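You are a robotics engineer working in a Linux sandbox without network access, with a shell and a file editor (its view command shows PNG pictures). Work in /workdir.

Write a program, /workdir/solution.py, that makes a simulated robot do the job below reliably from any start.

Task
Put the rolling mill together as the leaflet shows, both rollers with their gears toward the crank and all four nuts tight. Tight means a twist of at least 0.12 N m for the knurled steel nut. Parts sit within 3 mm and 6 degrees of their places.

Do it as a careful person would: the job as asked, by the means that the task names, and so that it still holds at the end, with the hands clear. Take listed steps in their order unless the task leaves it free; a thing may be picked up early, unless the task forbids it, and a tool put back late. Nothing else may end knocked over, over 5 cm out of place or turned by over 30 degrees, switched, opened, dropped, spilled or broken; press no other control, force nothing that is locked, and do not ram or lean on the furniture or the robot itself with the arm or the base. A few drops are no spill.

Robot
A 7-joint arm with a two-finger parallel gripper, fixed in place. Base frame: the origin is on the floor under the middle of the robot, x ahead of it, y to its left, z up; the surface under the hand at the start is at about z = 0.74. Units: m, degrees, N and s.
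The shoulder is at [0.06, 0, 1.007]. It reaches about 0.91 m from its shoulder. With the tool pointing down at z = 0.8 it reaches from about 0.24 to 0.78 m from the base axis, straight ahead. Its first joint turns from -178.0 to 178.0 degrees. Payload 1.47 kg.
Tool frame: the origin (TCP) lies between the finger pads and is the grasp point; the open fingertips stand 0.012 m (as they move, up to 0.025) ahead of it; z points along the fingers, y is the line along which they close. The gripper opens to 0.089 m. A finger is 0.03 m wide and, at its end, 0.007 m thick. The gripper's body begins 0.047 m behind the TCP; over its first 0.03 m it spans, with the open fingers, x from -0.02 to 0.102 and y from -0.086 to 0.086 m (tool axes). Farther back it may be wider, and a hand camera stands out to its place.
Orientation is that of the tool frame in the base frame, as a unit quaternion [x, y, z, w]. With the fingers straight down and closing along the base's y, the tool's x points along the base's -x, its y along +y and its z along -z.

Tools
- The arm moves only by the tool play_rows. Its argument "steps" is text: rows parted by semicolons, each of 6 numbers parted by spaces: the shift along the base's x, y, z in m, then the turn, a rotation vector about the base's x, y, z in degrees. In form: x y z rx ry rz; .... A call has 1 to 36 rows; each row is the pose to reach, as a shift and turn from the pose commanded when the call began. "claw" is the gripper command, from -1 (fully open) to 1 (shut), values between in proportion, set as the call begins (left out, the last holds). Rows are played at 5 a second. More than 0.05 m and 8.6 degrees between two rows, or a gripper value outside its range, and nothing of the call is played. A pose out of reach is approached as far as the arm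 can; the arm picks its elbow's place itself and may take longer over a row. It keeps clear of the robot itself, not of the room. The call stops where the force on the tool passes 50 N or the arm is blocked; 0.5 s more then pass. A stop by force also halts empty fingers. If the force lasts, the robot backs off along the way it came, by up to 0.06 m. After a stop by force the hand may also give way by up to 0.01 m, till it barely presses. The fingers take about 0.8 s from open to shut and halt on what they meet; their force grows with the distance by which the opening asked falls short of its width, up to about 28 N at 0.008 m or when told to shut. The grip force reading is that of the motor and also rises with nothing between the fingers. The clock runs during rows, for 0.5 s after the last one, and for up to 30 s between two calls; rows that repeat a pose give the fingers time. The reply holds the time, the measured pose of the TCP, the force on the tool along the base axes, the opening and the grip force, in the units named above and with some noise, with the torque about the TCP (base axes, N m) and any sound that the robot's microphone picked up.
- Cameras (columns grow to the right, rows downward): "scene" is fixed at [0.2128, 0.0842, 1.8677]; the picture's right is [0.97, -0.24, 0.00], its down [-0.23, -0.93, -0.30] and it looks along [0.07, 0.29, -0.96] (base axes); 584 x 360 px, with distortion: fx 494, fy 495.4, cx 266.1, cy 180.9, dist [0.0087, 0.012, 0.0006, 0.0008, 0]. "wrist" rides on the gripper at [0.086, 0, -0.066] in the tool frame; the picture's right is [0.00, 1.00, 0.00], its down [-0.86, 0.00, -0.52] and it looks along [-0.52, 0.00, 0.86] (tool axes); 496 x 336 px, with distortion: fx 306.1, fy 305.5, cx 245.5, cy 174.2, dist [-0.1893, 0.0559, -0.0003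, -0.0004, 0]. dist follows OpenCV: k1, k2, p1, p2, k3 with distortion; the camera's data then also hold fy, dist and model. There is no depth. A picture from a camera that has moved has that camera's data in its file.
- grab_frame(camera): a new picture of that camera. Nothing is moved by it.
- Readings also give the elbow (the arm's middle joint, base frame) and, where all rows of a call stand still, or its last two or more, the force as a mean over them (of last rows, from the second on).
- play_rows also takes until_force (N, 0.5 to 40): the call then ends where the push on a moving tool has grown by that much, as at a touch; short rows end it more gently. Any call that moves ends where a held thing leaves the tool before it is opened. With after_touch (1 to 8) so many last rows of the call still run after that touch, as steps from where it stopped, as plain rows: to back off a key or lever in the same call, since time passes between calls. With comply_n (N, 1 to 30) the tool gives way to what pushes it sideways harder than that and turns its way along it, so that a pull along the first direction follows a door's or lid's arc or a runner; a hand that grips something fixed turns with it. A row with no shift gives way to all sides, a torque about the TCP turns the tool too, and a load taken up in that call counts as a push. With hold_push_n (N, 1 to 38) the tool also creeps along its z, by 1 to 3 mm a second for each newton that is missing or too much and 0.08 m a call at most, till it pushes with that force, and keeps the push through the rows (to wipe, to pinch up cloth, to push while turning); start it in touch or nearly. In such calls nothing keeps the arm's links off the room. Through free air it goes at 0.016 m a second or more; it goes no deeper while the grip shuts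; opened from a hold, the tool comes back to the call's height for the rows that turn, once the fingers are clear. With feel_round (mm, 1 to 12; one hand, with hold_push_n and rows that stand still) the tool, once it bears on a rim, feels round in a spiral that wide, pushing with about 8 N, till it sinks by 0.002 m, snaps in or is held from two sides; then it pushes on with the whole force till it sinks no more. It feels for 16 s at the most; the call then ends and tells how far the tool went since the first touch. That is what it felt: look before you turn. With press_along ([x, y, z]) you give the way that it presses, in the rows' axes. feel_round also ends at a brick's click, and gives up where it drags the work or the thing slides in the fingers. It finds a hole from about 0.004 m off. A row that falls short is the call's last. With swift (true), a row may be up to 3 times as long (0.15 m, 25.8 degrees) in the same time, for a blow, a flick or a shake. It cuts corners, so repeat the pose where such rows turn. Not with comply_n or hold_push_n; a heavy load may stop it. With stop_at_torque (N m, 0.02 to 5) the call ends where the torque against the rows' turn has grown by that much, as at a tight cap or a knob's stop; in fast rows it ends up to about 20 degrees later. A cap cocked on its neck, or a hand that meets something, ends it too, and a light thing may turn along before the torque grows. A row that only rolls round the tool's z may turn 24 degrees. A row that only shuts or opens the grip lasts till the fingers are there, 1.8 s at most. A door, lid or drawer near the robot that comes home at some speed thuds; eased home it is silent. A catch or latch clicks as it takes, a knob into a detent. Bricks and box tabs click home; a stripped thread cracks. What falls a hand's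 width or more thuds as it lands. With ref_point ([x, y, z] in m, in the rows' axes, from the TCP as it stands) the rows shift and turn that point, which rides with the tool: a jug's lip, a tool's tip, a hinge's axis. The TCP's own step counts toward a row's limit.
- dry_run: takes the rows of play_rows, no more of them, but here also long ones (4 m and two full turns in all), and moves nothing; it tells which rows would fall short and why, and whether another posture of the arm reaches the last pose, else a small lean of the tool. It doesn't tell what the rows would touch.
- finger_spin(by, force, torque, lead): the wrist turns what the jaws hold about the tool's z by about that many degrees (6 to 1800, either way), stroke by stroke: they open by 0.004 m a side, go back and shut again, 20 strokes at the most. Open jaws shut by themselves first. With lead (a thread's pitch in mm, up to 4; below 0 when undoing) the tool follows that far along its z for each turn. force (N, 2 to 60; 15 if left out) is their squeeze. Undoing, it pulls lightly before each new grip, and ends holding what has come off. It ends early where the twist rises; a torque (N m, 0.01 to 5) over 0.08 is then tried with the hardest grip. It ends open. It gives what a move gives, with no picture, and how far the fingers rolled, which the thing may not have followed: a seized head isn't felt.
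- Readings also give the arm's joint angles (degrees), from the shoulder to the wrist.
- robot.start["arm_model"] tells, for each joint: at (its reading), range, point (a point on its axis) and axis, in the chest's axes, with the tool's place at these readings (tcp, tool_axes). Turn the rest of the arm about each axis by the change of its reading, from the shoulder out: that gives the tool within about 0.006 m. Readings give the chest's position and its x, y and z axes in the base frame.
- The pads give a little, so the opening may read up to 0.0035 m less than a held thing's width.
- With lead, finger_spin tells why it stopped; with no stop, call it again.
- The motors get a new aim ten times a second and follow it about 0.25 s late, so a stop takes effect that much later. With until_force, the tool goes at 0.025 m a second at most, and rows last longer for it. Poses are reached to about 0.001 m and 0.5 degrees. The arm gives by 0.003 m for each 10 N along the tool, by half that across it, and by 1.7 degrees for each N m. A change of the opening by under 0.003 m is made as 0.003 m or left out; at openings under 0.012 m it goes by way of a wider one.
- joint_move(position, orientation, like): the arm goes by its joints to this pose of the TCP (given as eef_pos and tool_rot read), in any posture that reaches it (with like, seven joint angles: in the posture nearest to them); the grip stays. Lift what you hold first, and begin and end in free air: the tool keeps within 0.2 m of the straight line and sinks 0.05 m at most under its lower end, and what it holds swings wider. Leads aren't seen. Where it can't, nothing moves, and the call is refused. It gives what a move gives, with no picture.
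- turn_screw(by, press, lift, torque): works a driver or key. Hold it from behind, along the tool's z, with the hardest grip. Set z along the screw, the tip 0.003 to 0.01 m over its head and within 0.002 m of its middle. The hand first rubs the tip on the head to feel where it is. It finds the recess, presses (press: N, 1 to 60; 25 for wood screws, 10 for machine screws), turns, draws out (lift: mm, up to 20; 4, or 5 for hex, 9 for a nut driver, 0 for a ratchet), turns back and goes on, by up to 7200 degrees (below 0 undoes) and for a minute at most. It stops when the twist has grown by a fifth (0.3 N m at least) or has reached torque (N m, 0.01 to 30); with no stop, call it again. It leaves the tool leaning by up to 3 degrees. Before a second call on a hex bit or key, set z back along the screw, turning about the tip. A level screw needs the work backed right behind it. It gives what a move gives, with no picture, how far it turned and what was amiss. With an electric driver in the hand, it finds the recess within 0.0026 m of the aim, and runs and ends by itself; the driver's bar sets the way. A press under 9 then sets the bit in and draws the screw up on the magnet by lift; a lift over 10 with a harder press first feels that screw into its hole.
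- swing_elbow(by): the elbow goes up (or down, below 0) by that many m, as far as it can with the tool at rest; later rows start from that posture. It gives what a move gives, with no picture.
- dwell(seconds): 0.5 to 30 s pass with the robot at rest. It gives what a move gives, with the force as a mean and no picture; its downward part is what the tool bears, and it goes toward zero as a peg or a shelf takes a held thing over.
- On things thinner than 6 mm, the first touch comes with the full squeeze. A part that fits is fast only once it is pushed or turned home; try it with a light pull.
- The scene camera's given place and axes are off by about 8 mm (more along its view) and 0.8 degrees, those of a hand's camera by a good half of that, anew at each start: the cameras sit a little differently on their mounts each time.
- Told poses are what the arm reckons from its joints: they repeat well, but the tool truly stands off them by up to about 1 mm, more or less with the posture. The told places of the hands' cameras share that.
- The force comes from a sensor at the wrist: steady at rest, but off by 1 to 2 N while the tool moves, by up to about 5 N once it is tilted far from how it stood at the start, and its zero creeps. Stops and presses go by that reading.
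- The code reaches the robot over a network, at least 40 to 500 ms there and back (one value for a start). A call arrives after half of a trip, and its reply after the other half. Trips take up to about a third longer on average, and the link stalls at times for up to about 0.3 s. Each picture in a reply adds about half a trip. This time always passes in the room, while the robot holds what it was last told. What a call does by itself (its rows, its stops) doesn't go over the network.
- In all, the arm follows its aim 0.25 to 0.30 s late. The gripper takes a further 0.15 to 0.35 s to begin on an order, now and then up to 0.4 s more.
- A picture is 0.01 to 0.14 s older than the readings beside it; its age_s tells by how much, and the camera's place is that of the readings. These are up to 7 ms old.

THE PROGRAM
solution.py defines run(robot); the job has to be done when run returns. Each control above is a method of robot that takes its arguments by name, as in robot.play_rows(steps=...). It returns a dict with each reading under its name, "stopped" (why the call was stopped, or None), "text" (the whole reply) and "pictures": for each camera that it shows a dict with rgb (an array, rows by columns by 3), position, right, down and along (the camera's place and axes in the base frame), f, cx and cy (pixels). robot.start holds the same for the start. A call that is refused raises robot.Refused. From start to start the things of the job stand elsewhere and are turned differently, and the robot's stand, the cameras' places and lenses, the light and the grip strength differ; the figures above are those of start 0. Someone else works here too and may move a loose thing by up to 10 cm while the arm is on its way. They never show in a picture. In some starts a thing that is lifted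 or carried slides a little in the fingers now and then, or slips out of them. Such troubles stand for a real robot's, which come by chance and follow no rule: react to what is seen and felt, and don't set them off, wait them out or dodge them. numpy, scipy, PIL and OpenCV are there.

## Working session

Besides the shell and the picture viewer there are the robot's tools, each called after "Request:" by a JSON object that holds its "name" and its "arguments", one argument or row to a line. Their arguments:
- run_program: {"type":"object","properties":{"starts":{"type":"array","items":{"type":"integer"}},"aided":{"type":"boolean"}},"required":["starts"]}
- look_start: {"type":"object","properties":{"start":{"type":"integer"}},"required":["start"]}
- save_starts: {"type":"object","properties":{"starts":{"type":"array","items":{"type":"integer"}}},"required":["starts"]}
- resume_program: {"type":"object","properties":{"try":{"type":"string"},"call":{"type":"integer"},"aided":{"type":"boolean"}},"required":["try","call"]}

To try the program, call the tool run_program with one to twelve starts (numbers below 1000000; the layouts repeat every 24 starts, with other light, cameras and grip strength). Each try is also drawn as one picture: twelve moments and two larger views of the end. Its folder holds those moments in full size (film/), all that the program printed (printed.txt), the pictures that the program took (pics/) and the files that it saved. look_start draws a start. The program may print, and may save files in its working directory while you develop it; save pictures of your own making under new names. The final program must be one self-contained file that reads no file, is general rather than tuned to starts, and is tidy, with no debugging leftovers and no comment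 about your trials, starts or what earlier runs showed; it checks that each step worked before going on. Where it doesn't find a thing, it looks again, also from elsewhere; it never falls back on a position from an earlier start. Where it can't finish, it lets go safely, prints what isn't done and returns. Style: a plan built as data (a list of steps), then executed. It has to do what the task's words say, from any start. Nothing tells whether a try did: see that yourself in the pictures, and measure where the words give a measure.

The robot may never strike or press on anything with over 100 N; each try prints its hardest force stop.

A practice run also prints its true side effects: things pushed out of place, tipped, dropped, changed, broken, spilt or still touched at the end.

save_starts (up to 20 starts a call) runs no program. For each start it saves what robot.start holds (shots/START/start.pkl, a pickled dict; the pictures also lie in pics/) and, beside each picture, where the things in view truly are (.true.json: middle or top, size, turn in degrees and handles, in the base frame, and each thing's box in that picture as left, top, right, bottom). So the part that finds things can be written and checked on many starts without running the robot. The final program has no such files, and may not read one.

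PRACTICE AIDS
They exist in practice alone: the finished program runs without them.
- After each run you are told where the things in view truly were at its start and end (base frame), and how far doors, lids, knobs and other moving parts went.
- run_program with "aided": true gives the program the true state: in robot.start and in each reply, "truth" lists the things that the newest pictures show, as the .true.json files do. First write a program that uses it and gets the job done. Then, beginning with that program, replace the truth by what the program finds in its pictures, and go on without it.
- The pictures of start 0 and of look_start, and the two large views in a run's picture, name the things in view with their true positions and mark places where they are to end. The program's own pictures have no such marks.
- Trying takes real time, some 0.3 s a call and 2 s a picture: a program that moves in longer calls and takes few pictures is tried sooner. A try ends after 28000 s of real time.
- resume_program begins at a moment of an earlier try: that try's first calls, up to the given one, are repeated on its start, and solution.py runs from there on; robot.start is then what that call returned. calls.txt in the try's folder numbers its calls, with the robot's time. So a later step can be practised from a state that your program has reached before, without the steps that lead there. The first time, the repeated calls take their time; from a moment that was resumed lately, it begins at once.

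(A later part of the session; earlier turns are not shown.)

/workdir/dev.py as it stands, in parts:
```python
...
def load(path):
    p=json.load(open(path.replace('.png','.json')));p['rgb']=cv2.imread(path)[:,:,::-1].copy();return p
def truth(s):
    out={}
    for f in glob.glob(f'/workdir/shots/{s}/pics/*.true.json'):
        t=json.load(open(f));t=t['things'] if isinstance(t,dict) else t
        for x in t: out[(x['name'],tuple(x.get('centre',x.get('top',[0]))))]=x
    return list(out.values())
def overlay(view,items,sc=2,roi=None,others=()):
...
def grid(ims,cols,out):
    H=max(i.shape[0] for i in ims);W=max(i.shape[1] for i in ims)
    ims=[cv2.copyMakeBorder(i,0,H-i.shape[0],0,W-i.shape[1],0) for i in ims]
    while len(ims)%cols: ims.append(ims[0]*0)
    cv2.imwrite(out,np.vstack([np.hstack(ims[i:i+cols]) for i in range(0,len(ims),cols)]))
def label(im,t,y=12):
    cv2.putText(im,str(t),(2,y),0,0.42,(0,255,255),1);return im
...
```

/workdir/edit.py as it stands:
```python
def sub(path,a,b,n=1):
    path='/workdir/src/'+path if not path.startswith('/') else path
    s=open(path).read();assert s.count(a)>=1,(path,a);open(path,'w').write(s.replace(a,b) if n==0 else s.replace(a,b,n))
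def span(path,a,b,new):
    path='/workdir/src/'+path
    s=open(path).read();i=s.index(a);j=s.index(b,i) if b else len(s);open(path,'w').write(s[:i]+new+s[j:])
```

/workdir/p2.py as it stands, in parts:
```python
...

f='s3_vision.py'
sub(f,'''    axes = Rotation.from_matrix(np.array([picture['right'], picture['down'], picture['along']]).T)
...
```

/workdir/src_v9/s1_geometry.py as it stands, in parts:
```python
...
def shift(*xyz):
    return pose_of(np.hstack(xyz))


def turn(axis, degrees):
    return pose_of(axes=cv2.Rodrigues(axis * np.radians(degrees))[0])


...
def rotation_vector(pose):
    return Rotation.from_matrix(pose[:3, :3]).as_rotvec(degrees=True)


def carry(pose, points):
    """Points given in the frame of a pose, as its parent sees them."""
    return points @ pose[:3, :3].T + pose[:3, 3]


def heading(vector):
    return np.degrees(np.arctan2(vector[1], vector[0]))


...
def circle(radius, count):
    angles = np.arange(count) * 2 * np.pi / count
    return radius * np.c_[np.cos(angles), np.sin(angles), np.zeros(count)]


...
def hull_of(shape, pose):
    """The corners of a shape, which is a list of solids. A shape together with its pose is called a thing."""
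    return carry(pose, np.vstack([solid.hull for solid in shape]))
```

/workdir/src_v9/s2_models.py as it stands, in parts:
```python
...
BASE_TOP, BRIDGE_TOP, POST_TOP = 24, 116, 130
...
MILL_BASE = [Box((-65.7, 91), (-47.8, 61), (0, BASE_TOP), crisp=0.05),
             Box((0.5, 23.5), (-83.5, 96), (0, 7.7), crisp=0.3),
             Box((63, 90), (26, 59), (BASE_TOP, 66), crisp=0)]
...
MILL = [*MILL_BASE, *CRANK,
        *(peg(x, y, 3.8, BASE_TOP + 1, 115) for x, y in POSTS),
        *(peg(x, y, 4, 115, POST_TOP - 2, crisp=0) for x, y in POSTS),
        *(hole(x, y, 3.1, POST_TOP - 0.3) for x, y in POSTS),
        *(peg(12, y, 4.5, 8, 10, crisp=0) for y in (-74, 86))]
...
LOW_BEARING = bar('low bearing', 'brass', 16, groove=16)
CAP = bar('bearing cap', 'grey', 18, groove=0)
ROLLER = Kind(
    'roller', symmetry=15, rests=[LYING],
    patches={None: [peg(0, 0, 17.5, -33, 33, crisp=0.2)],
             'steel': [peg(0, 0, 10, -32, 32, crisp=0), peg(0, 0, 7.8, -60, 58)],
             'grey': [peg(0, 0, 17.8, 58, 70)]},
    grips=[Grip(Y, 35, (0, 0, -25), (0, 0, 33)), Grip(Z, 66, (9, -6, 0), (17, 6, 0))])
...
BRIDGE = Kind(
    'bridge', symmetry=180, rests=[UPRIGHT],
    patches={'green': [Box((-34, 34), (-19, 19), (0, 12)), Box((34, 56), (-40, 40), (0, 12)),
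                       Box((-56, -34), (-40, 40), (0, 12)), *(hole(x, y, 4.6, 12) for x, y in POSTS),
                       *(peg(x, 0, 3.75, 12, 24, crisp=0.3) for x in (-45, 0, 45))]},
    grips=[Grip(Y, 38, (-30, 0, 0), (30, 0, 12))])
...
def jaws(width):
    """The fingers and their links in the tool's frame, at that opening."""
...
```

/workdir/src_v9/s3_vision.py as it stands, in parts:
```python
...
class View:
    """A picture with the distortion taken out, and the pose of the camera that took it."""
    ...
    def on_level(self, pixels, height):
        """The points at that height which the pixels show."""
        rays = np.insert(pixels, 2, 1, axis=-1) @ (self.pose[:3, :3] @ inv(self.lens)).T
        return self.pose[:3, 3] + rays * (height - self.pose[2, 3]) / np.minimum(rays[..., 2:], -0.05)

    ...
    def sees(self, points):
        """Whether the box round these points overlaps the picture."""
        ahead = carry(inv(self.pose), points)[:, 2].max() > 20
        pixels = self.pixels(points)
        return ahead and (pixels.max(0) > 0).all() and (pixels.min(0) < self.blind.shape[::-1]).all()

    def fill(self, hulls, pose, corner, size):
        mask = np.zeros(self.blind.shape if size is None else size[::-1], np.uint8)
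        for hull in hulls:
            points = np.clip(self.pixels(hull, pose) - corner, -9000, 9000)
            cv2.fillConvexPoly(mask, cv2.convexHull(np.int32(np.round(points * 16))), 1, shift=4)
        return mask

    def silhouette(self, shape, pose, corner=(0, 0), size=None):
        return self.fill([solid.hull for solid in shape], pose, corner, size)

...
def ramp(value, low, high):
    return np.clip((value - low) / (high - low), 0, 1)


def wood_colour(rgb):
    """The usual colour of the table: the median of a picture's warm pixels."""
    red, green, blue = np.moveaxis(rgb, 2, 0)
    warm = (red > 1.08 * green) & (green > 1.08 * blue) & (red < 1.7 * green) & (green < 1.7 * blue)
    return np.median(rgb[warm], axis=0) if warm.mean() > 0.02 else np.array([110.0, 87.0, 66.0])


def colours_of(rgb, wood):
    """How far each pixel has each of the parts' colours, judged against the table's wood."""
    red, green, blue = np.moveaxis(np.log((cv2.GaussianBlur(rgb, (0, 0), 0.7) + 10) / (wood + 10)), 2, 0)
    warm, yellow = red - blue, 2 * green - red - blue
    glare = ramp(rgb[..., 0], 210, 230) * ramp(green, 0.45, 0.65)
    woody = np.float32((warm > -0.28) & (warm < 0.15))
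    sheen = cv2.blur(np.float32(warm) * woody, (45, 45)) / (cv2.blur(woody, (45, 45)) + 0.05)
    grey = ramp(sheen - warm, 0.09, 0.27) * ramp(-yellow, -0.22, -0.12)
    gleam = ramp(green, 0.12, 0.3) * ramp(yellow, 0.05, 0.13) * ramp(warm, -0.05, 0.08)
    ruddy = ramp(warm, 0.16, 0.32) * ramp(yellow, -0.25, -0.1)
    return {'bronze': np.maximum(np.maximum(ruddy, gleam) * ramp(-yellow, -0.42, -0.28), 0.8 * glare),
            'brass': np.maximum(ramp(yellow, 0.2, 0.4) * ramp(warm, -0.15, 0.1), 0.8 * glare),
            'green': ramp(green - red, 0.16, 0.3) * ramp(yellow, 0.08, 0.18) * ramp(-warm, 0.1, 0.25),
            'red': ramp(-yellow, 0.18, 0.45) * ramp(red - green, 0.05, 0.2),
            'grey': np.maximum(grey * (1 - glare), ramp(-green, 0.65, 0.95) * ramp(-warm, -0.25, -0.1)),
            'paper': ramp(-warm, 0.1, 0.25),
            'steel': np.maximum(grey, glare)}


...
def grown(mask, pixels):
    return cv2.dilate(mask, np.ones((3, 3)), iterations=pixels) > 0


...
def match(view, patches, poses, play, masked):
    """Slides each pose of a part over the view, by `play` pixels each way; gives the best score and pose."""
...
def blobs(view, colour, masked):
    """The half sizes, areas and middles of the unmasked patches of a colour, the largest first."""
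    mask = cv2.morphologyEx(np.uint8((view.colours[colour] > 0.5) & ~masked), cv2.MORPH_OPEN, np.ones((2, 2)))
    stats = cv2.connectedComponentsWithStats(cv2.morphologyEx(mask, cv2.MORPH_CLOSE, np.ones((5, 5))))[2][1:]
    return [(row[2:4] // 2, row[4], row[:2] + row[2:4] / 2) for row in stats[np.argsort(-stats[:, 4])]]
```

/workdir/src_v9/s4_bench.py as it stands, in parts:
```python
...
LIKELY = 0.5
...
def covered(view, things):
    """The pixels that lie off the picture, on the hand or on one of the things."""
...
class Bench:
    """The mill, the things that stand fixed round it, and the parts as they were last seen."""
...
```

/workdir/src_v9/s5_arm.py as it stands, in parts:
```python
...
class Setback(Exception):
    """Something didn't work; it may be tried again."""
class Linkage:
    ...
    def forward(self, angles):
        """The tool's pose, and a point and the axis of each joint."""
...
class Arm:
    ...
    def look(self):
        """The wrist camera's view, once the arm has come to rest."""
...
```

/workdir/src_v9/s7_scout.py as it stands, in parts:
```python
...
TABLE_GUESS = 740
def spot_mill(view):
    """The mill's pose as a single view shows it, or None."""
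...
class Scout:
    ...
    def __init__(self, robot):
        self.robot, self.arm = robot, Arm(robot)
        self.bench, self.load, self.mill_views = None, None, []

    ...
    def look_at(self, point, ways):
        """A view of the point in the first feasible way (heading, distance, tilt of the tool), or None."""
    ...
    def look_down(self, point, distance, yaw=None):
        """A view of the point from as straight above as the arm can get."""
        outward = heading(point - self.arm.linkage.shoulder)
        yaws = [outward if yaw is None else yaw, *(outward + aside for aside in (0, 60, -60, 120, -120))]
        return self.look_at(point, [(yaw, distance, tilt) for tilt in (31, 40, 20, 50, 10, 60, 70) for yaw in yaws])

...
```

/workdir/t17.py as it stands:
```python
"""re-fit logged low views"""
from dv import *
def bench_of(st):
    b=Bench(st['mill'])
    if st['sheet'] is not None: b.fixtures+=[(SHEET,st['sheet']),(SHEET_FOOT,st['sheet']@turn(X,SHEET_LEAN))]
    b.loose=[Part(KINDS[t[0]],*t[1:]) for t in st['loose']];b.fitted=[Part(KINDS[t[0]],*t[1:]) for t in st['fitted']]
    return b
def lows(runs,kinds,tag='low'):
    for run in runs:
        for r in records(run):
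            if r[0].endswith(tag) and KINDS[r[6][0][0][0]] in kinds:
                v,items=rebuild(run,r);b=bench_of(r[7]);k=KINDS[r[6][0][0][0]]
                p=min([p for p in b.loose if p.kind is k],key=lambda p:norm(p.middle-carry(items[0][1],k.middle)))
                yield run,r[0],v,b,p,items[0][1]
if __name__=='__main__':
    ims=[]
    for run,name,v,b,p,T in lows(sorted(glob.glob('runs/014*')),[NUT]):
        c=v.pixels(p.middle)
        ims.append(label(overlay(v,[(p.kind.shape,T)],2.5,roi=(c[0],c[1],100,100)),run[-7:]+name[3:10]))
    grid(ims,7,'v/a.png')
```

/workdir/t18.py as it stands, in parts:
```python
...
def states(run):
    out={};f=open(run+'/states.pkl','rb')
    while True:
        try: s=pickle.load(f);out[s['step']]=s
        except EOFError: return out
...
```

```bash
cd /workdir
ls shots/144 shots/144/pics; nproc; free -g | head -2; cat src/devtools.py
```

```text
shots/144:
pics
start.pkl

shots/144/pics:
000_scene.json
000_scene.png
000_scene.true.json
000_wrist.json
000_wrist.png
000_wrist.true.json
2
               total        used        free      shared  buff/cache   available
Mem:               3           0           3           0           0           3
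import pickle, base64, time, os
np.set_printoptions(precision=2, suppress=True, linewidth=200)
_T0 = time.time(); _STEP = [0, 0]; _LOG = []
def log(*a, quiet=False):
    line = ' '.join(str(x) for x in a)
    with open('log.txt', 'a') as f: f.write(line + '\n')
    if not quiet: print(line)
def show(T): return np.r_[T[:3, 3], rotation_vector(T)]
def picture(view, tag, items):
    _STEP[1] += 1
    name = 'dbg_%02d_%03d_%s' % (_STEP[0], _STEP[1], tag)
    log('   pic', name, quiet=True)
    with open('views.pkl', 'ab') as f:
        pickle.dump((name, {**view.raw, 'rgb': cv2.imencode('.png', np.asarray(view.raw['rgb']))[1]}, view.pose, view.hand[1], _F[0].arm.width, _F[0].arm.wood, [([i for i, k in enumerate(KINDS) if k.shape is sh], T) for sh, T in items], _dump(_F[0])), f)
def _part(p): return p and (KINDS.index(p.kind), p.pose, p.score, p.sharpness)
def _unpart(t): return t and Part(KINDS[t[0]], *t[1:])
def _dump(f):
    b = f.bench
    return dict(mill=b.mill, sheet=b.fixtures[1][1] if len(b.fixtures) > 1 else None, loose=[_part(p) for p in b.loose], fitted=[_part(p) for p in b.fitted],
                upset=[KINDS.index(k) for k in b.upset if k], load=_part(f.load), centres=getattr(f, 'centres', None), mounts=f.arm.mounts, mount=f.arm.mount, correction=f.arm.correction, wood=f.arm.wood)
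def _restore(f, d):
    f.bench = b = Bench(d['mill'])
    if d['sheet'] is not None: b.fixtures += [(SHEET, d['sheet']), (SHEET_FOOT, d['sheet'] @ turn(X, SHEET_LEAN))]
    b.loose = [_unpart(t) for t in d['loose']]; b.fitted = [_unpart(t) for t in d['fitted']]; f.load = _unpart(d['load'])
    b.upset = {KINDS[k] for k in d.get('upset', (0, 4, 7))}
    f.centres = list(d.get('centres') or [])
    f.arm.mounts, f.arm.mount, f.arm.correction, f.arm.wood = list(d['mounts']), d['mount'], d['correction'], d['wood']
_F = [None]; _CALLS = [0]
class _Counting:
    def __init__(self, robot): self._r = robot; self.Refused = robot.Refused; self.start = robot.start
    def __getattr__(self, name):
        fn = getattr(self._r, name)
        def call(**k):
            _CALLS[0] += 1
            if _CALLS[0] > 4500 or time.time() - _T0 > 4200: log('WATCHDOG', _CALLS[0], time.time() - _T0); raise SystemExit
            r = fn(**k)
            if r.get('stopped') and 'as much as was asked' not in r['stopped'] and 'rose to the torque' not in r['stopped'] or 'sound' in r.get('text', ''): log('      !', _CALLS[0], name, r.get('stopped'), [l for l in r['text'].split('\n') if 'sound' in l], quiet=True)
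            return r
        return call
def dev_robot(robot):
    robot = _Counting(robot)
    if RESUME:
        robot.start = {**RESUME['start'], **{k: v for k, v in robot._r.play_rows(steps='0 0 0 0 0 0').items() if k != 'pictures'}}
        _CALLS[0] = RESUME['calls'] + 1
    return robot
def dev_step(f, number, name):
    _F[0] = f; _STEP[0] = number
    if RESUME and number < RESUME['step']: return True
    if RESUME and number == RESUME['step']: _restore(f, RESUME['state'])
    if STOP_AT is not None and number >= STOP_AT: return True
    log('== step', number, name, 'call', _CALLS[0], 'clock', f.arm.reply['clock'], 'real %.0f' % (time.time() - _T0), quiet=True)
    if f.bench:
        start = {k: v for k, v in f.robot.start.items() if k in ('arm_model', 'chest position', 'chest axes')}
        start['pictures'] = {'wrist': {k: v for k, v in f.robot.start['pictures']['wrist'].items() if k != 'rgb'}}
        with open('states.pkl', 'ab') as o: pickle.dump(dict(step=number, calls=_CALLS[0], state=_dump(f), start=start), o)
    return False
_RNG = [None]
def dev_chaos(f):
    if not CHAOS: return
    arm = f.arm
    if _RNG[0] is None: _RNG[0] = np.random.default_rng(int(abs(f.bench.mill[0, 3]) * 100) + CHAOS_SEED)
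    rng = _RNG[0]
    if rng.random() > CHAOS.get(f.load.kind.name, CHAOS['*']) or len(f.way_out) < 2: return
    hover = f.way_out[-1]; f.way_out = f.way_out[:-1]; f.rise(); f.way_out = [hover]
    tilt = np.r_[rng.normal(0, 10, 2), 0] * (rng.random() < 0.6); m = carry(arm.pose, f.load.middle)
    arm.go(shift(0, 0, rng.uniform(0, 40)) @ shift(m) @ turn(tilt, 1) @ shift(-m) @ arm.aim)
    arm.play([shift(0, 0, 4 * k) @ arm.aim for k in range(1, 6)], claw=1 - min(f.grasp.width + 6, 89) / 44.5)
    arm.set_jaws(0)
    raise Setback('DEV drop')
```

Request:
{"name": "save_starts", "arguments": {
  "starts": [175,176,177,178,179,192,193,194,195,196,197,198,199,200,201,202,203,216,217,218]
}}

```text
shots/175: start.pkl, pics/000_scene.true.json, pics/000_wrist.true.json
shots/176: start.pkl, pics/000_scene.true.json, pics/000_wrist.true.json
shots/177: start.pkl, pics/000_scene.true.json, pics/000_wrist.true.json
shots/178: start.pkl, pics/000_scene.true.json, pics/000_wrist.true.json
shots/179: start.pkl, pics/000_scene.true.json, pics/000_wrist.true.json
shots/192: start.pkl, pics/000_scene.true.json, pics/000_wrist.true.json
shots/193: start.pkl, pics/000_scene.true.json, pics/000_wrist.true.json
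shots/194: start.pkl, pics/000_scene.true.json, pics/000_wrist.true.json
shots/195: start.pkl, pics/000_scene.true.json, pics/000_wrist.true.json
shots/196: start.pkl, pics/000_scene.true.json, pics/000_wrist.true.json
shots/197: start.pkl, pics/000_scene.true.json, pics/000_wrist.true.json
shots/198: start.pkl, pics/000_scene.true.json, pics/000_wrist.true.json
shots/199: start.pkl, pics/000_scene.true.json, pics/000_wrist.true.json
shots/200: start.pkl, pics/000_scene.true.json, pics/000_wrist.true.json
shots/201: start.pkl, pics/000_scene.true.json, pics/000_wrist.true.json
shots/202: start.pkl, pics/000_scene.true.json, pics/000_wrist.true.json
shots/203: start.pkl, pics/000_scene.true.json, pics/000_wrist.true.json
shots/216: start.pkl, pics/000_scene.true.json, pics/000_wrist.true.json
shots/217: start.pkl, pics/000_scene.true.json, pics/000_wrist.true.json
shots/218: start.pkl, pics/000_scene.true.json, pics/000_wrist.true.json
```

Request:
{"name": "save_starts", "arguments": {
  "starts": [219,220,221,222,223,224,225,226,227,240,241,242,243,244,245,246,247,248,249,250]
}}

```text
shots/219: start.pkl, pics/000_scene.true.json, pics/000_wrist.true.json
shots/220: start.pkl, pics/000_scene.true.json, pics/000_wrist.true.json
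shots/221: start.pkl, pics/000_scene.true.json, pics/000_wrist.true.json
shots/222: start.pkl, pics/000_scene.true.json, pics/000_wrist.true.json
shots/223: start.pkl, pics/000_scene.true.json, pics/000_wrist.true.json
shots/224: start.pkl, pics/000_scene.true.json, pics/000_wrist.true.json
shots/225: start.pkl, pics/000_scene.true.json, pics/000_wrist.true.json
shots/226: start.pkl, pics/000_scene.true.json, pics/000_wrist.true.json
shots/227: start.pkl, pics/000_scene.true.json, pics/000_wrist.true.json
shots/240: start.pkl, pics/000_scene.true.json, pics/000_wrist.true.json
shots/241: start.pkl, pics/000_scene.true.json, pics/000_wrist.true.json
shots/242: start.pkl, pics/000_scene.true.json, pics/000_wrist.true.json
shots/243: start.pkl, pics/000_scene.true.json, pics/000_wrist.true.json
shots/244: start.pkl, pics/000_scene.true.json, pics/000_wrist.true.json
shots/245: start.pkl, pics/000_scene.true.json, pics/000_wrist.true.json
shots/246: start.pkl, pics/000_scene.true.json, pics/000_wrist.true.json
shots/247: start.pkl, pics/000_scene.true.json, pics/000_wrist.true.json
shots/248: start.pkl, pics/000_scene.true.json, pics/000_wrist.true.json
shots/249: start.pkl, pics/000_scene.true.json, pics/000_wrist.true.json
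shots/250: start.pkl, pics/000_scene.true.json, pics/000_wrist.true.json
```

```bash
cd /workdir; cat > t53.py <<'E'
from dev import *
def mill_of(s):
    for t in (s, s%24):
        pass
    T=truth(s);R=[x for x in T if x['name']=='steel roller']
    return R
if __name__=='__main__':
    for s in (0,120,144,168,192,5,149,173): print(s,[(np.round(r.get('centre',r.get('middle')),3).tolist(),r.get('turn',r.get('turned'))) for r in mill_of(s)])
    print(truth(144)[0])
E
python t53.py
```

```text
0 [([0.626, 0.166, 0.765], None), ([0.678, 0.219, 0.765], None)]
120 [([0.626, 0.166, 0.765], None), ([0.678, 0.219, 0.765], None)]
144 [([0.626, 0.166, 0.765], None), ([0.678, 0.218, 0.765], None)]
168 [([0.626, 0.166, 0.765], None), ([0.678, 0.219, 0.765], None)]
192 [([0.626, 0.166, 0.765], None), ([0.678, 0.219, 0.765], None)]
5 [([0.661, 0.131, 0.765], None), ([0.713, 0.183, 0.765], None)]
149 [([0.661, 0.131, 0.765], None), ([0.713, 0.183, 0.765], None)]
173 [([0.661, 0.131, 0.765], None), ([0.713, 0.183, 0.765], None)]
{'name': 'tall bronze bearing', 'centre': [0.004, 0.476, 0.753], 'size': [0.02, 0.08, 0.026], 'yaw': 43.0, 'tilt': 0, 'foot_top_z': [0.74, 0.766], 'box': [183, 89, 204, 120]}
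```

```bash
cd /workdir && cat > t53.py <<'E'
from t18 import *
MILLS={k:states(f'runs/025_start{72+k}')[2]['state']['mill'] for k in range(12)}
STARTS=sorted(int(s) for s in os.listdir('shots'))
def shot(s,cam):
    v=View(load(f'shots/{s}/pics/000_{cam}.png'))
    if cam=='wrist': v.hand=(jaws(89),v.told@inv(MOUNT))
    return v
def chroma(v):
    wood=wood_colour(v.rgb)
    red, green, blue = np.moveaxis(np.log((cv2.GaussianBlur(v.rgb, (0, 0), 0.7) + 10) / (wood + 10)), 2, 0)
    return red - blue, 2 * green - red - blue,green
if __name__=='__main__':
  for s in STARTS:
    M=MILLS[s%24];row=f'{s:4d}'
    for cam in ('scene','wrist'):
        v=shot(s,cam);m=spot_mill(v)
        top=v.fill([np.array([[x,y,24] for x in(-55,55) for y in (-38,50)],float)],M,(0,0),None)>0
        full=top.sum();top&=~covered(v,[])
        warm,yellow,green=chroma(v)
        e='none      ' if m is None else 'd%3.0f a%4.0f'%(norm((m-M)[:2,3]),norm(rotation_vector(m@inv(M))))
        row+=f' | {cam} {e} '+('n%5d y%.2f w%.2f g%.2f G%.2f'%(top.sum(),np.median(yellow[top]),np.median(warm[top]),np.median(green[top]),v.colours['green'][top].mean()) if top.sum()>50 else ' '*32)
    print(row,flush=True)
E
python t53.py
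```

```text
   0 | scene d  6 a 177 n 1776 y0.17 w-0.46 g0.22 G0.74 | wrist d  8 a   3 n 1942 y0.15 w-0.47 g0.28 G0.62
   1 | scene d 25 a 177 n 1440 y0.28 w-0.54 g0.25 G0.98 | wrist d  5 a   3 n 2566 y0.37 w-0.59 g0.04 G0.94
   2 | scene d 39 a   3 n 1737 y0.35 w-0.58 g0.07 G0.87 | wrist d  4 a   3 n 3828 y0.34 w-0.58 g0.09 G0.96
   3 | scene none       n 1182 y0.02 w-0.36 g1.13 G0.00 | wrist d  7 a   0 n 3410 y0.15 w-0.46 g0.39 G0.60
   4 | scene d 10 a   0 n 1835 y0.31 w-0.54 g0.06 G0.99 | wrist d  3 a   0 n 5209 y0.32 w-0.58 g0.19 G0.98
   5 | scene d 22 a   3 n 2074 y0.30 w-0.55 g0.14 G0.93 | wrist d  4 a   3 n 3806 y0.32 w-0.59 g0.05 G0.95
   6 | scene d 20 a   0 n 1225 y0.23 w-0.51 g0.29 G0.84 | wrist none       n 1420 y0.40 w-0.58 g0.07 G1.00
   7 | scene d 13 a   3 n 1261 y0.30 w-0.53 g-0.09 G0.92 | wrist d  3 a   3 n 4371 y0.30 w-0.52 g0.05 G0.97
   8 | scene d  7 a   3 n 1569 y0.23 w-0.49 g0.30 G0.97 | wrist d  9 a   3 n 2607 y0.16 w-0.44 g0.40 G0.73
   9 | scene d 41 a 177 n 1271 y0.23 w-0.51 g0.10 G0.96 | wrist d  9 a   3 n 2505 y0.36 w-0.61 g-0.05 G0.93
  10 | scene d 13 a   3 n 1203 y0.27 w-0.52 g0.08 G0.96 | wrist d  7 a   3 n 4302 y0.23 w-0.52 g0.30 G0.91
  11 | scene d  9 a   0 n 1988 y0.28 w-0.52 g-0.03 G0.97 | wrist d  7 a   0 n 4220 y0.38 w-0.58 g0.09 G0.97
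 120 | scene none       n  789 y0.06 w-0.36 g0.55 G0.10 | wrist none       n 5941 y0.15 w-0.44 g0.33 G0.59
 144 | scene d 48 a 177 n 1373 y0.29 w-0.43 g0.10 G0.90 | wrist d  5 a   3 n 4170 y0.17 w-0.46 g0.48 G0.77
 145 | scene d 13 a   3 n 1144 y0.26 w-0.51 g0.12 G0.95 | wrist d  5 a   3 n 3613 y0.23 w-0.53 g0.22 G0.93
 146 | scene d 13 a   3 n 1290 y0.32 w-0.52 g0.16 G0.98 | wrist d  3 a   3 n 2698 y0.38 w-0.56 g0.02 G0.92
 147 | scene d 20 a   0 n  990 y0.39 w-0.54 g0.18 G0.95 | wrist none       n 4008 y0.14 w-0.47 g0.39 G0.58
 148 | scene d 42 a 180 n 1759 y0.22 w-0.51 g0.26 G0.93 | wrist d  6 a   0 n 4544 y0.23 w-0.39 g0.41 G0.88
 149 | scene none       n 1911 y0.20 w-0.53 g0.30 G0.83 | wrist d 12 a   3 n 4693 y0.17 w-0.50 g0.35 G0.76
 150 | scene d 31 a   0 n  866 y0.25 w-0.44 g-0.06 G0.82 | wrist d  6 a   0 n 4236 y0.20 w-0.49 g0.14 G0.88
 151 | scene d  6 a   3 n 1603 y0.18 w-0.34 g0.18 G0.65 | wrist none       n 2667 y0.18 w-0.40 g0.14 G0.78
 152 | scene d  5 a   3 n 1607 y0.29 w-0.55 g0.24 G0.99 | wrist none                                       
 153 | scene d 21 a   3 n 1753 y0.18 w-0.45 g0.24 G0.84 | wrist d 24 a 177 n 1397 y0.23 w-0.47 g0.09 G0.87
 154 | scene d  1 a   3 n 1558 y0.32 w-0.53 g0.05 G0.99 | wrist d  5 a   3 n 5606 y0.32 w-0.57 g0.22 G0.97
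 155 | scene d 23 a   0 n 1291 y0.22 w-0.43 g0.07 G0.89 | wrist d  4 a   0 n 3594 y0.26 w-0.52 g-0.02 G0.92
 168 | scene none       n 1387 y-0.03 w-0.48 g1.22 G0.10 | wrist d  6 a   3 n 3780 y0.27 w-0.52 g0.12 G0.94
 169 | scene d 12 a   3 n 1763 y0.17 w-0.41 g0.34 G0.73 | wrist d  3 a   3 n 4166 y0.14 w-0.46 g0.46 G0.52
 170 | scene d 19 a   3 n 2053 y0.27 w-0.55 g0.21 G0.96 | wrist none       n 3166 y0.13 w-0.46 g0.48 G0.51
 171 | scene d 15 a   0 n  875 y0.32 w-0.52 g0.30 G0.93 | wrist d 36 a 180 n 3759 y0.37 w-0.56 g-0.02 G0.92
 172 | scene d 10 a   0 n 1978 y0.24 w-0.52 g0.28 G0.98 | wrist d  5 a   0 n 4511 y0.32 w-0.53 g0.07 G0.92
 173 | scene d 33 a   3 n  859 y0.33 w-0.41 g-0.16 G0.97 | wrist d  7 a   3 n 4164 y0.29 w-0.50 g0.15 G0.93
 174 | scene d 15 a   0 n  858 y0.25 w-0.48 g0.33 G0.93 | wrist d 10 a   0 n 3693 y0.22 w-0.51 g0.23 G0.84
 175 | scene none       n 1922 y0.23 w-0.50 g0.16 G0.75 | wrist d  5 a   3 n 3784 y0.29 w-0.48 g0.21 G0.95
 176 | scene d 54 a 177 n 1238 y0.26 w-0.50 g0.14 G0.85 | wrist none                                       
 177 | scene d 17 a   3 n 1801 y0.25 w-0.51 g0.14 G0.97 | wrist d  8 a   3 n 2093 y0.28 w-0.50 g0.07 G0.93
 178 | scene d 28 a 177 n 1239 y0.29 w-0.45 g0.34 G0.92 | wrist d 38 a 177 n 2029 y0.41 w-0.47 g0.14 G0.91
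 179 | scene d 22 a   0 n 1737 y0.29 w-0.51 g0.07 G0.94 | wrist d  2 a   0 n 4885 y0.38 w-0.56 g0.00 G0.91
 192 | scene d 44 a 177 n 1138 y0.27 w-0.46 g0.09 G0.85 | wrist d  3 a   3 n 3039 y0.33 w-0.57 g0.07 G0.94
 193 | scene d 45 a   3 n  809 y0.31 w-0.53 g0.07 G0.88 | wrist d  7 a   3 n 6250 y0.30 w-0.52 g0.27 G0.98
 194 | scene none       n 1184 y-0.07 w-0.49 g1.11 G0.20 | wrist d  3 a   3 n 3802 y0.19 w-0.52 g0.30 G0.84
 195 | scene d  4 a   6 n 1085 y0.33 w-0.53 g0.21 G0.94 | wrist d  7 a   0 n 6059 y0.33 w-0.51 g0.30 G0.96
 196 | scene d 14 a   0 n 1164 y0.27 w-0.46 g0.00 G0.98 | wrist d  4 a   0 n 3644 y0.32 w-0.55 g-0.01 G0.95
 197 | scene d  3 a   3 n 2068 y0.29 w-0.52 g0.19 G0.98 | wrist d  2 a   3 n 2423 y0.36 w-0.56 g0.01 G0.95
 198 | scene none       n 1075 y0.09 w-0.29 g0.26 G0.07 | wrist none       n 4662 y0.10 w-0.42 g0.25 G0.28
 199 | scene d 34 a   3 n  883 y0.30 w-0.40 g-0.04 G0.95 | wrist none                                       
 200 | scene d 22 a   3 n 1527 y0.29 w-0.54 g0.06 G0.91 | wrist d  5 a   3 n 5989 y0.36 w-0.58 g0.23 G0.97
 201 | scene d 19 a   3 n 1201 y0.29 w-0.44 g0.45 G0.99 | wrist d 12 a   3 n 3348 y0.32 w-0.49 g0.34 G0.91
 202 | scene d 27 a   3 n 1113 y0.17 w-0.42 g0.13 G0.75 | wrist none       n 1706 y0.14 w-0.39 g0.32 G0.45
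 203 | scene d 37 a   0 n 1566 y0.32 w-0.47 g0.05 G0.77 | wrist d  9 a   0 n 4046 y0.20 w-0.47 g0.32 G0.88
 216 | scene none       n 1441 y0.18 w-0.31 g0.42 G0.49 | wrist d  7 a   3 n 7508 y0.19 w-0.53 g0.32 G0.90
 217 | scene d 30 a   3 n  720 y0.24 w-0.38 g0.17 G0.75 | wrist d  4 a   3 n 4796 y0.22 w-0.46 g0.36 G0.90
 218 | scene d  8 a   3 n 1353 y0.21 w-0.33 g0.23 G0.73 | wrist d  8 a   3 n 3652 y0.27 w-0.40 g0.13 G0.90
 219 | scene d 15 a   6 n  991 y0.36 w-0.54 g-0.02 G0.95 | wrist d  4 a   0 n 4307 y0.32 w-0.55 g0.19 G0.99
 220 | scene none       n 1736 y0.20 w-0.52 g0.16 G0.57 | wrist d  4 a   0 n 3413 y0.19 w-0.51 g0.25 G0.82
 221 | scene none       n 1902 y0.13 w-0.41 g0.33 G0.47 | wrist none       n 5313 y0.12 w-0.44 g0.46 G0.43
 222 | scene d 52 a 180 n  703 y0.22 w-0.43 g0.25 G0.81 | wrist d  4 a   0 n 3416 y0.14 w-0.45 g0.40 G0.55
 223 | scene d 23 a   3 n 1857 y0.23 w-0.48 g0.25 G0.90 | wrist none       n 5282 y0.26 w-0.52 g0.27 G0.95
 224 | scene d 15 a   3 n  863 y0.22 w-0.38 g0.10 G0.86 | wrist d 14 a   3 n 3580 y0.14 w-0.45 g0.27 G0.57
 225 | scene d 10 a   3 n 1846 y0.32 w-0.51 g0.12 G0.99 | wrist d  6 a   3 n 2173 y0.38 w-0.57 g0.04 G0.93
 226 | scene d 17 a   3 n 1485 y0.22 w-0.47 g0.25 G0.91 | wrist d  6 a   3 n 3460 y0.15 w-0.46 g0.41 G0.72
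 227 | scene d 20 a   0 n 1951 y0.21 w-0.48 g0.21 G0.91 | wrist d  4 a   0 n 3798 y0.28 w-0.52 g0.15 G0.94
 240 | scene d 15 a   3 n 1781 y0.24 w-0.52 g0.12 G0.91 | wrist d  7 a   3 n 1883 y0.31 w-0.56 g-0.03 G0.89
 241 | scene d 10 a   3 n 1015 y0.27 w-0.53 g0.25 G0.98 | wrist none       n 4058 y0.14 w-0.46 g0.51 G0.57
 242 | scene none       n 2026 y0.15 w-0.45 g0.28 G0.52 | wrist d  7 a   3 n 5063 y0.30 w-0.52 g0.19 G0.96
 243 | scene d 18 a   6 n  945 y0.23 w-0.46 g0.16 G0.94 | wrist d 15 a   0 n 6208 y0.23 w-0.50 g0.34 G0.93
 244 | scene d 12 a   0 n 1146 y0.29 w-0.52 g0.03 G0.96 | wrist d  7 a   0 n 4135 y0.31 w-0.57 g0.08 G0.96
 245 | scene d 34 a   3 n 1614 y0.25 w-0.49 g0.18 G0.88 | wrist d  9 a   3 n 5871 y0.32 w-0.54 g0.21 G0.98
 246 | scene none       n 1115 y0.15 w-0.44 g0.34 G0.50 | wrist none       n 3580 y0.08 w-0.46 g0.46 G0.09
 247 | scene d 26 a   3 n 1810 y0.19 w-0.44 g0.28 G0.82 | wrist none       n  364 y0.18 w-0.46 g0.04 G0.84
 248 | scene d 14 a   3 n 1750 y0.26 w-0.56 g0.18 G0.99 | wrist d 11 a   3 n 2041 y0.29 w-0.53 g0.19 G0.97
 249 | scene d  8 a   3 n 1583 y0.30 w-0.54 g0.18 G0.99 | wrist d  4 a   3 n 1461 y0.34 w-0.55 g0.07 G0.94
 250 | scene d  9 a   3 n 1339 y0.31 w-0.54 g0.20 G0.99 | wrist none       n 1348 y0.12 w-0.47 g0.48 G0.44
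```

```bash
cd /workdir && cat > t54.py <<'E'
from t53 import *
ims=[]
for s in (198,246,221,170):
    v=shot(s,'wrist');warm,yellow,green=chroma(v)
    g=lambda a:cv2.resize(cv2.cvtColor(np.uint8(np.clip(a,0,1)*255),cv2.COLOR_GRAY2BGR),None,fx=.62,fy=.62)
    ims+=[label(overlay(v,[],.62),s),label(g(yellow*4+.2),'yellow'),label(g((yellow-warm)/2*2.5),'g-r'),label(g(v.colours['green']),'green')]
grid(ims,4,'v/a.png')
E
python t54.py
```

```text
(no output)
```

View /workdir/v/a.png

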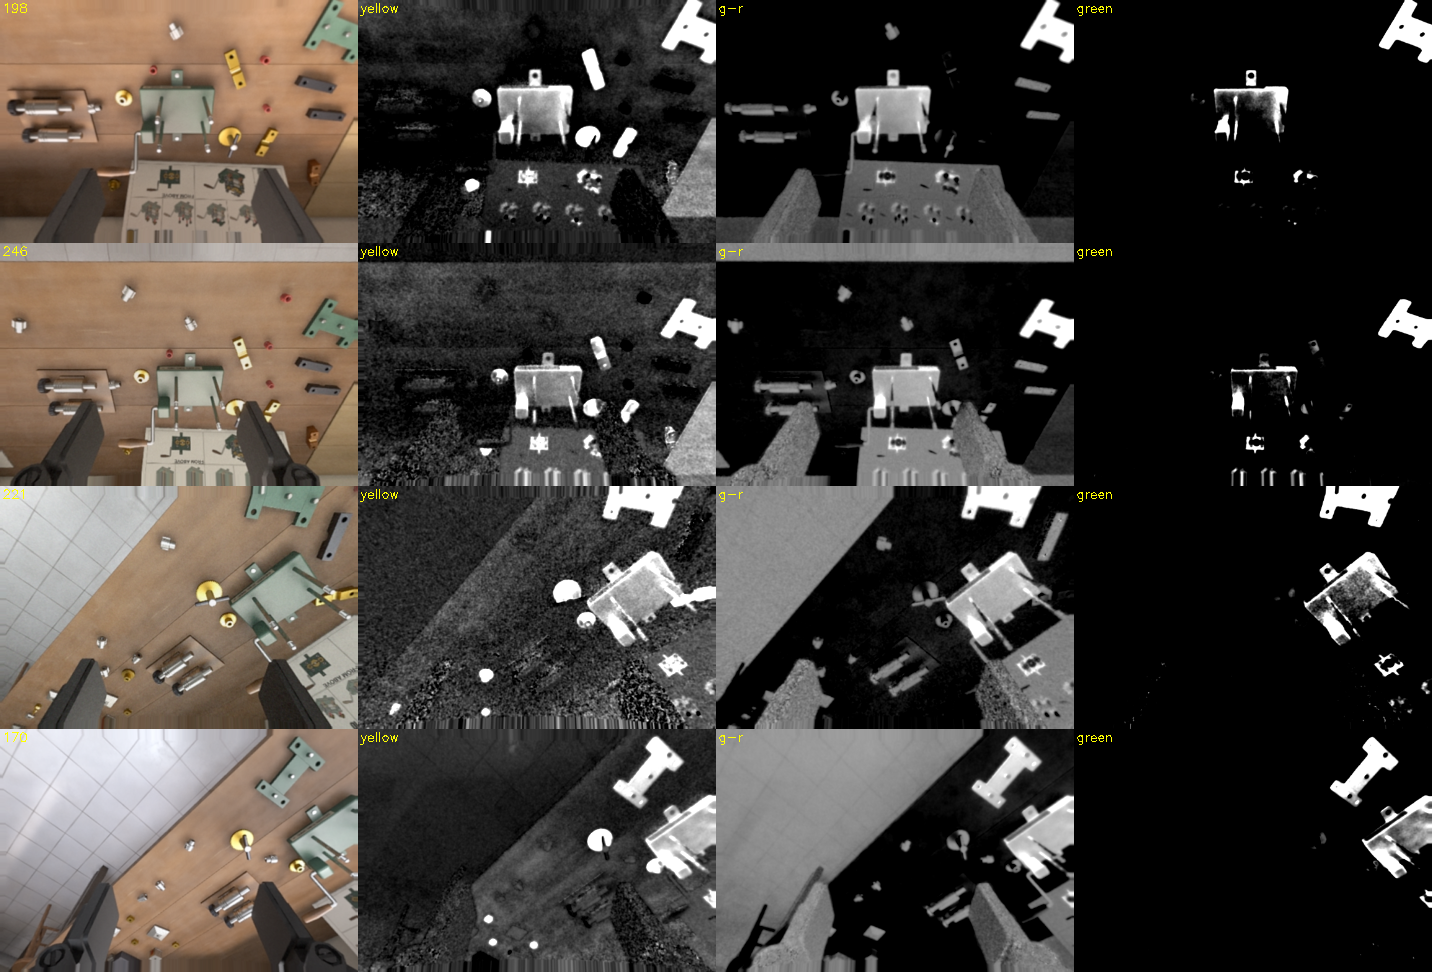

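```bash
cd /workdir && cat > t55.py <<'E'
from t53 import *
SH={k:states(f'runs/025_start{72+k}')[2]['state'] for k in range(12)}
pts={k:[] for k in ('mill','paper','floor','cap','roller','bridge','brass','finger')}
for s in STARTS:
    b=bench_of(SH[s%24]);M=b.mill
    for cam in ('wrist',):
        v=shot(s,cam);warm,yellow,green=chroma(v);free=~covered(v,[])
        def add(k,m,q):
            m=(cv2.erode(np.uint8(m),np.ones((5,5)))>0)&(free if k!='finger' else ~v.blind)
            if m.sum()>40:
                sw,sy=cv2.blur(warm,(5,5))[m],cv2.blur(yellow,(5,5))[m];o=np.argsort(sy-sw*.3);i=o[int(q*len(o))-len(o)//20:int(q*len(o))+len(o)//20+1]
                pts[k].append((sw[i].mean(),sy[i].mean(),cv2.blur(green,(5,5))[m][i].mean(),s))
        posts=grown(v.silhouette(MILL[2:],M),5)
        add('mill',(v.fill([np.array([[x,y,24] for x in(-55,55) for y in (-38,50)],float)],M,(0,0),None)>0)&~posts,.25)
        add('paper',(v.silhouette(*b.fixtures[1])>0)&~grown(v.silhouette(MILL,M),6),.5)
        fl=carry(inv(M),v.on_level(np.dstack(np.indices(v.blind.shape)[::-1]),b.level))
        add('floor',fl[...,1]<-290,.7)
        add('finger',v.silhouette(*v.hand)>0,.5)
        for p in b.loose:
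            k={CAP:'cap',ROLLER:'roller',BRIDGE:'bridge',LOW_BEARING:'brass'}.get(p.kind)
            if k and v.sees(hull_of(*p.thing)): add(k,v.silhouette(*p.thing)>0,.3 if k=='bridge' else .7)
im=np.full((800,1100,3),255,np.uint8);P=lambda w,y:(int((w+.8)*1000),int((.55-y)*1100))
for y in np.arange(-.1,.55,.05): cv2.line(im,P(-.8,y),P(.3,y),(220,)*3);cv2.putText(im,'%.2f'%y,P(-.8,y),0,.4,(0,0,0))
for w in np.arange(-.7,.3,.1): cv2.line(im,P(w,-.2),P(w,.55),(220,)*3);cv2.putText(im,'%.1f'%w,P(w,-.15),0,.4,(0,0,0))
C=dict(mill=(0,160,0),paper=(0,0,255),floor=(255,0,0),cap=(0,0,0),roller=(200,0,200),bridge=(200,200,0),brass=(0,170,255),finger=(130,130,130))
for i,(k,c) in enumerate(C.items()):
    cv2.putText(im,k,(1000,20+20*i),0,.5,c)
    for w,y,g,s in pts[k]: cv2.circle(im,P(w,y),3,c,-1)
cv2.imwrite('v/a.png',im)
E
python t55.py
```

```text
(no output)
```

View /workdir/v/a.png

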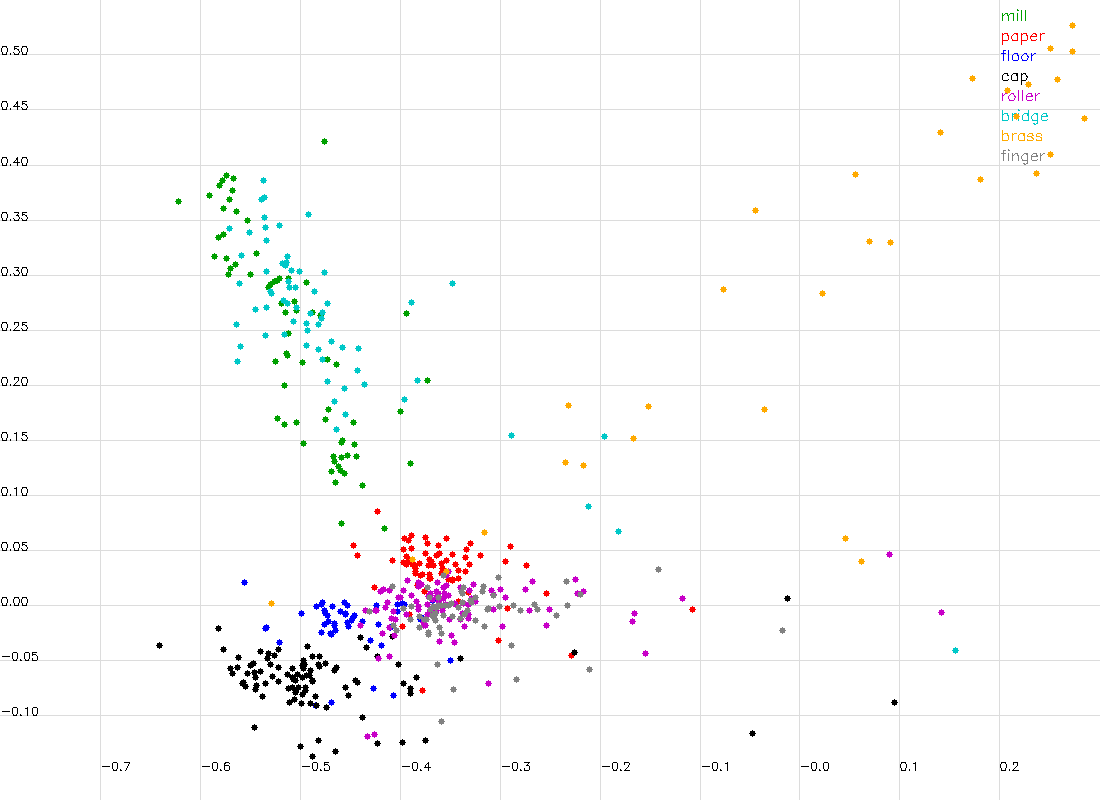

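```bash
cd /workdir && cat edit.py && cat e3.py && sed -n 1,25p src/s7_scout.py && sed -n 86,118p src/s7_scout.py && cat src/s9_plan.py | tail -24
```

```text
def sub(path,a,b,n=1):
    path='/workdir/src/'+path if not path.startswith('/') else path
    s=open(path).read();assert s.count(a)>=1,(path,a);open(path,'w').write(s.replace(a,b) if n==0 else s.replace(a,b,n))
def span(path,a,b,new):
    path='/workdir/src/'+path
    s=open(path).read();i=s.index(a);j=s.index(b,i) if b else len(s);open(path,'w').write(s[:i]+new+s[j:])
def run(robot):
    robot = dev_robot(robot); f = Fitter(robot); dev_step(f, 0, 'mill')
    f.find_mill(); dev_step(f, 1, 'survey'); f.survey(); dev_step(f, 2, 'looks')
    b = f.bench
    for old in sorted(b.loose, key=lambda p: heading(p.middle - f.arm.linkage.shoulder) % 360):
        if old.kind is ROLLER and old.score > 0.9: continue
        view = f.look_down(old.middle, 290)
        if not view: log('NOVIEW', old.kind.name); continue
        b.update(view)
        now = [p for p in b.loose if norm(p.middle - old.middle) < 15]
        picture(view, 'down', [p.thing for p in now])
        log('look', old.kind.name, carry(inv(b.mill), old.middle).round(), '%.2f' % old.score, '->', [(p.kind.name, round(p.score, 2), round(norm(p.middle - old.middle), 1)) for p in now], quiet=True)
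    dev_step(f, 3, 'end')
    log('parts', [sum(part.kind is kind for part in b.loose) for kind in KINDS], 'min', ['%.2f' % min([p.score for p in b.loose if p.kind is k] or [0]) for k in KINDS])


# ------------------------------------------------------------------------ looking round

MILL_VIEWS = [(135, 260, 0), (90, 200, 0), (90, 260, 31), (30, 260, 0),
              (-30, 260, 0), (-90, 260, 31), (-90, 200, 0), (-135, 260, 0)]
BENCH_VIEWS = [(0, -130), (210, -130), (420, -130), (420, 110), (210, 110),
               (0, 110), (-210, 110), (-420, 110), (-420, -130), (-210, -130)]
TABLE_GUESS = 740


def spot_mill(view):
    """The mill's pose as a single view shows it, or None."""
    masked = view.blind | grown(view.silhouette(*view.hand), 12)
    best = LIKELY, None
    for play, area, middle in blobs(view, 'green', masked)[:3]:
        spot = shift(view.on_level(middle, TABLE_GUESS + BASE_TOP) - BASE_TOP * Z)
        if 0.55 < area / max(view.silhouette(MILL_BASE, spot).sum(), 1) < 2:
            found = match(view, {'green': MILL_BASE}, [spot @ turn(Z, yaw) for yaw in range(0, 360, 6)], play, masked)
            best = max(best, found, key=lambda pair: pair[0])
    log('spot_mill', best[0])  #DEV
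    return best[1]


class Scout:
        return [view for view in views if view]

    def find_mill(self):
        """Finds the mill, first roughly and then from all round, which also tells how the wrist camera sits."""
        arm, home = self.arm, self.arm.angles
        for swing in (0, -30, 30, -60, 60):
            if swing:
                angles = home + swing * np.eye(7)[0]
                arm.swing(arm.linkage.forward(angles)[0], angles)
            mill = spot_mill(View(self.robot.grab_frame(camera='scene')['pictures']['scene']))
            mill = spot_mill(arm.look()) if mill is None else mill
            if mill is not None:
                self.bench = Bench(mill)
                view = self.look_down(mill[:3, 3], 360)
                mill = view and spot_mill(view)
                if mill is not None:
                    break
        else:
            raise Setback('the mill is not to be seen')
        arm.wood = wood_colour(view.rgb)
        self.bench = Bench(fit(view, MILL, mill, 'xyc', (8, 5, 3), colour='green')[0])
        mill, ahead = self.bench.mill, heading(self.bench.mill[:3, 1])
        views = [self.look_at(carry(mill, np.array([10, 0, 200 - distance / 2])), [(ahead + yaw, distance, tilt)])
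                 for yaw, distance, tilt in MILL_VIEWS]
        self.mill_views = views = [view for view in views if view]
        (mill,), _ = calibrate(views, [(MILL_BASE, mill)], (30, 20, 12, 8), 'green')
        (mill,), share = calibrate(views, [(MILL, mill)], (6, 4, 3, 2, 1.5))
        self.bench, arm.correction = Bench(mill), inv(views[0].told) @ views[0].pose
        log('mill', show(mill), 'share %.2f' % share, 'views', len(views), 'mount', show(arm.correction))  #DEV
        if share < 0.4:
            raise Setback('the pictures of the mill do not agree')

    def sweep(self, offset=(0, 0)):
    ('fit the large gear', Fitter.fit_part, LARGE_GEAR, shift(0, 0, BRIDGE_TOP), 128),
]


def run(robot):
    robot = dev_robot(robot)  #DEV
    fitter = Fitter(robot)
    for number, (name, action, *details) in enumerate(PLAN):
        if dev_step(fitter, number, name):  #DEV
            continue  #DEV
        for attempt in range(ATTEMPTS):
            try:
                if attempt:
                    fitter.recover()
                action(fitter, *details)
                break
            except (Setback, robot.Refused) as setback:
                print(f'Trying to {name}: {setback}.')
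                log('  SETBACK', setback, quiet=True)  #DEV
        else:
            fitter.give_up()
            print('Not done:', '; '.join(step[0] for step in PLAN[number:]) + '.')
            return
    print('The rolling mill is together.')
```

```bash
cd /workdir && cat > p3.py <<'E'
from edit import *
sub('s3_vision.py',"""'green': ramp(green - red, 0.16, 0.3) * ramp(yellow, 0.08, 0.18) * ramp(-warm, 0.1, 0.25),""",
 """'green': ramp(green - red, 0.17, 0.27) * ramp(cv2.blur(yellow, (3, 3)), 0.02, 0.09) * ramp(-warm, 0.1, 0.25),""")
span('s7_scout.py','def spot_mill','class Scout','''def spot_mill(view):
    """The mill's pose as a single view shows it, or None. Its front is turned more toward the robot than away."""
    masked = view.blind | grown(view.silhouette(*view.hand), 12)
    best = LIKELY, None
    for play, area, middle in blobs(view, 'green', masked)[:5]:
        spot = view.on_level(middle, TABLE_GUESS + BASE_TOP) - BASE_TOP * Z
        poses = [shift(spot) @ turn(Z, heading(spot) - yaw) for yaw in range(6, 180, 6)]
        if norm(spot[:2]) < 1000 and 0.4 < area / max(view.silhouette(MILL_BASE, poses[0]).sum(), 1) < 3:
            best = max(best, match(view, {'green': MILL_BASE}, poses, play, masked), key=lambda pair: pair[0])
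    log('spot_mill', best[0])  #DEV
    return best[1]


''')
sub('s7_scout.py',"""        self.bench, self.load, self.mill_views = None, None, []""","""        self.home, self.bench, self.load, self.mill_views = self.arm.angles, None, None, []""")
span('s7_scout.py','    def find_mill','        arm.wood = wood','''    def glimpses(self):
        """Views of both cameras, with the arm where it began and swung to either side."""
        for swing in (0, -30, 30, -60, 60):
            angles = self.home + swing * np.eye(7)[0]
            self.arm.swing(self.arm.linkage.forward(angles)[0], angles)
            yield self.arm.look()
            yield View(self.robot.grab_frame(camera='scene')['pictures']['scene'])

    def sight_mill(self):
        """A close view of the mill and its pose there: from above or, where its paint glares, from a side."""
        for rough in map(spot_mill, self.glimpses()):
            for aside in () if rough is None else (0, 90, -90):
                self.bench, point = Bench(rough), rough[:3, 3]
                view = self.look_at(point, [(heading(point) + aside, 340, 0)]) if aside else self.look_down(point, 360)
                mill = view and spot_mill(view)
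                if mill is not None:
                    return view, mill
        raise Setback('the mill is not to be seen')

    def find_mill(self):
        """Finds the mill, first roughly and then from all round, which also tells how the wrist camera sits."""
        arm = self.arm
        view, mill = self.sight_mill()
''')
E
python p3.py && cat > t56.py <<'E'
from t53 import *
import dev
sc=[]
dev.log=lambda *a,**k: sc.append(a[1])
def one(v,M):
    m=spot_mill(v)
    return ('none           ' if m is None else 'd%3.0f a%4.0f s%.2f'%(norm((m-M)[:2,3]),norm(rotation_vector(m@inv(M))),sc[-1])), m is not None and norm((m-M)[:2,3])<45 and norm(rotation_vector(m@inv(M)))<10
n=[0,0]
for s in STARTS:
    r=[one(shot(s,cam),MILLS[s%24]) for cam in ('scene','wrist')]
    n=[a+b[1] for a,b in zip(n,r)]
    if not all(x[1] for x in r) or s in (120,221,170,241,250): print(s,[x[0] for x in r],flush=True)
print(n,len(STARTS))
E
python t56.py
```

```text
3 ['none           ', 'd  8 a   1 s0.75']
6 ['d 24 a   6 s0.83', 'none           ']
120 ['none           ', 'd  8 a   2 s0.80']
151 ['d  5 a   3 s0.69', 'none           ']
152 ['d  4 a   3 s0.94', 'none           ']
168 ['none           ', 'd  6 a   3 s0.89']
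170 ['d 20 a   2 s0.94', 'd  7 a   2 s0.64']
176 ['d 27 a   1 s0.92', 'none           ']
194 ['none           ', 'd  4 a   1 s0.88']
198 ['none           ', 'd  4 a   2 s0.67']
199 ['d 28 a   1 s0.81', 'none           ']
202 ['d 26 a   4 s0.85', 'none           ']
221 ['d 11 a   2 s0.51', 'd  8 a   1 s0.78']
223 ['d 24 a   3 s0.92', 'none           ']
241 ['d  8 a   2 s0.93', 'd 24 a   1 s0.80']
242 ['d 29 a 100 s0.59', 'd  7 a   1 s0.92']
246 ['none           ', 'd  9 a   1 s0.68']
247 ['d 24 a   2 s0.87', 'none           ']
250 ['d  9 a   2 s0.93', 'none           ']
[np.int64(65), np.int64(63)] 72
```

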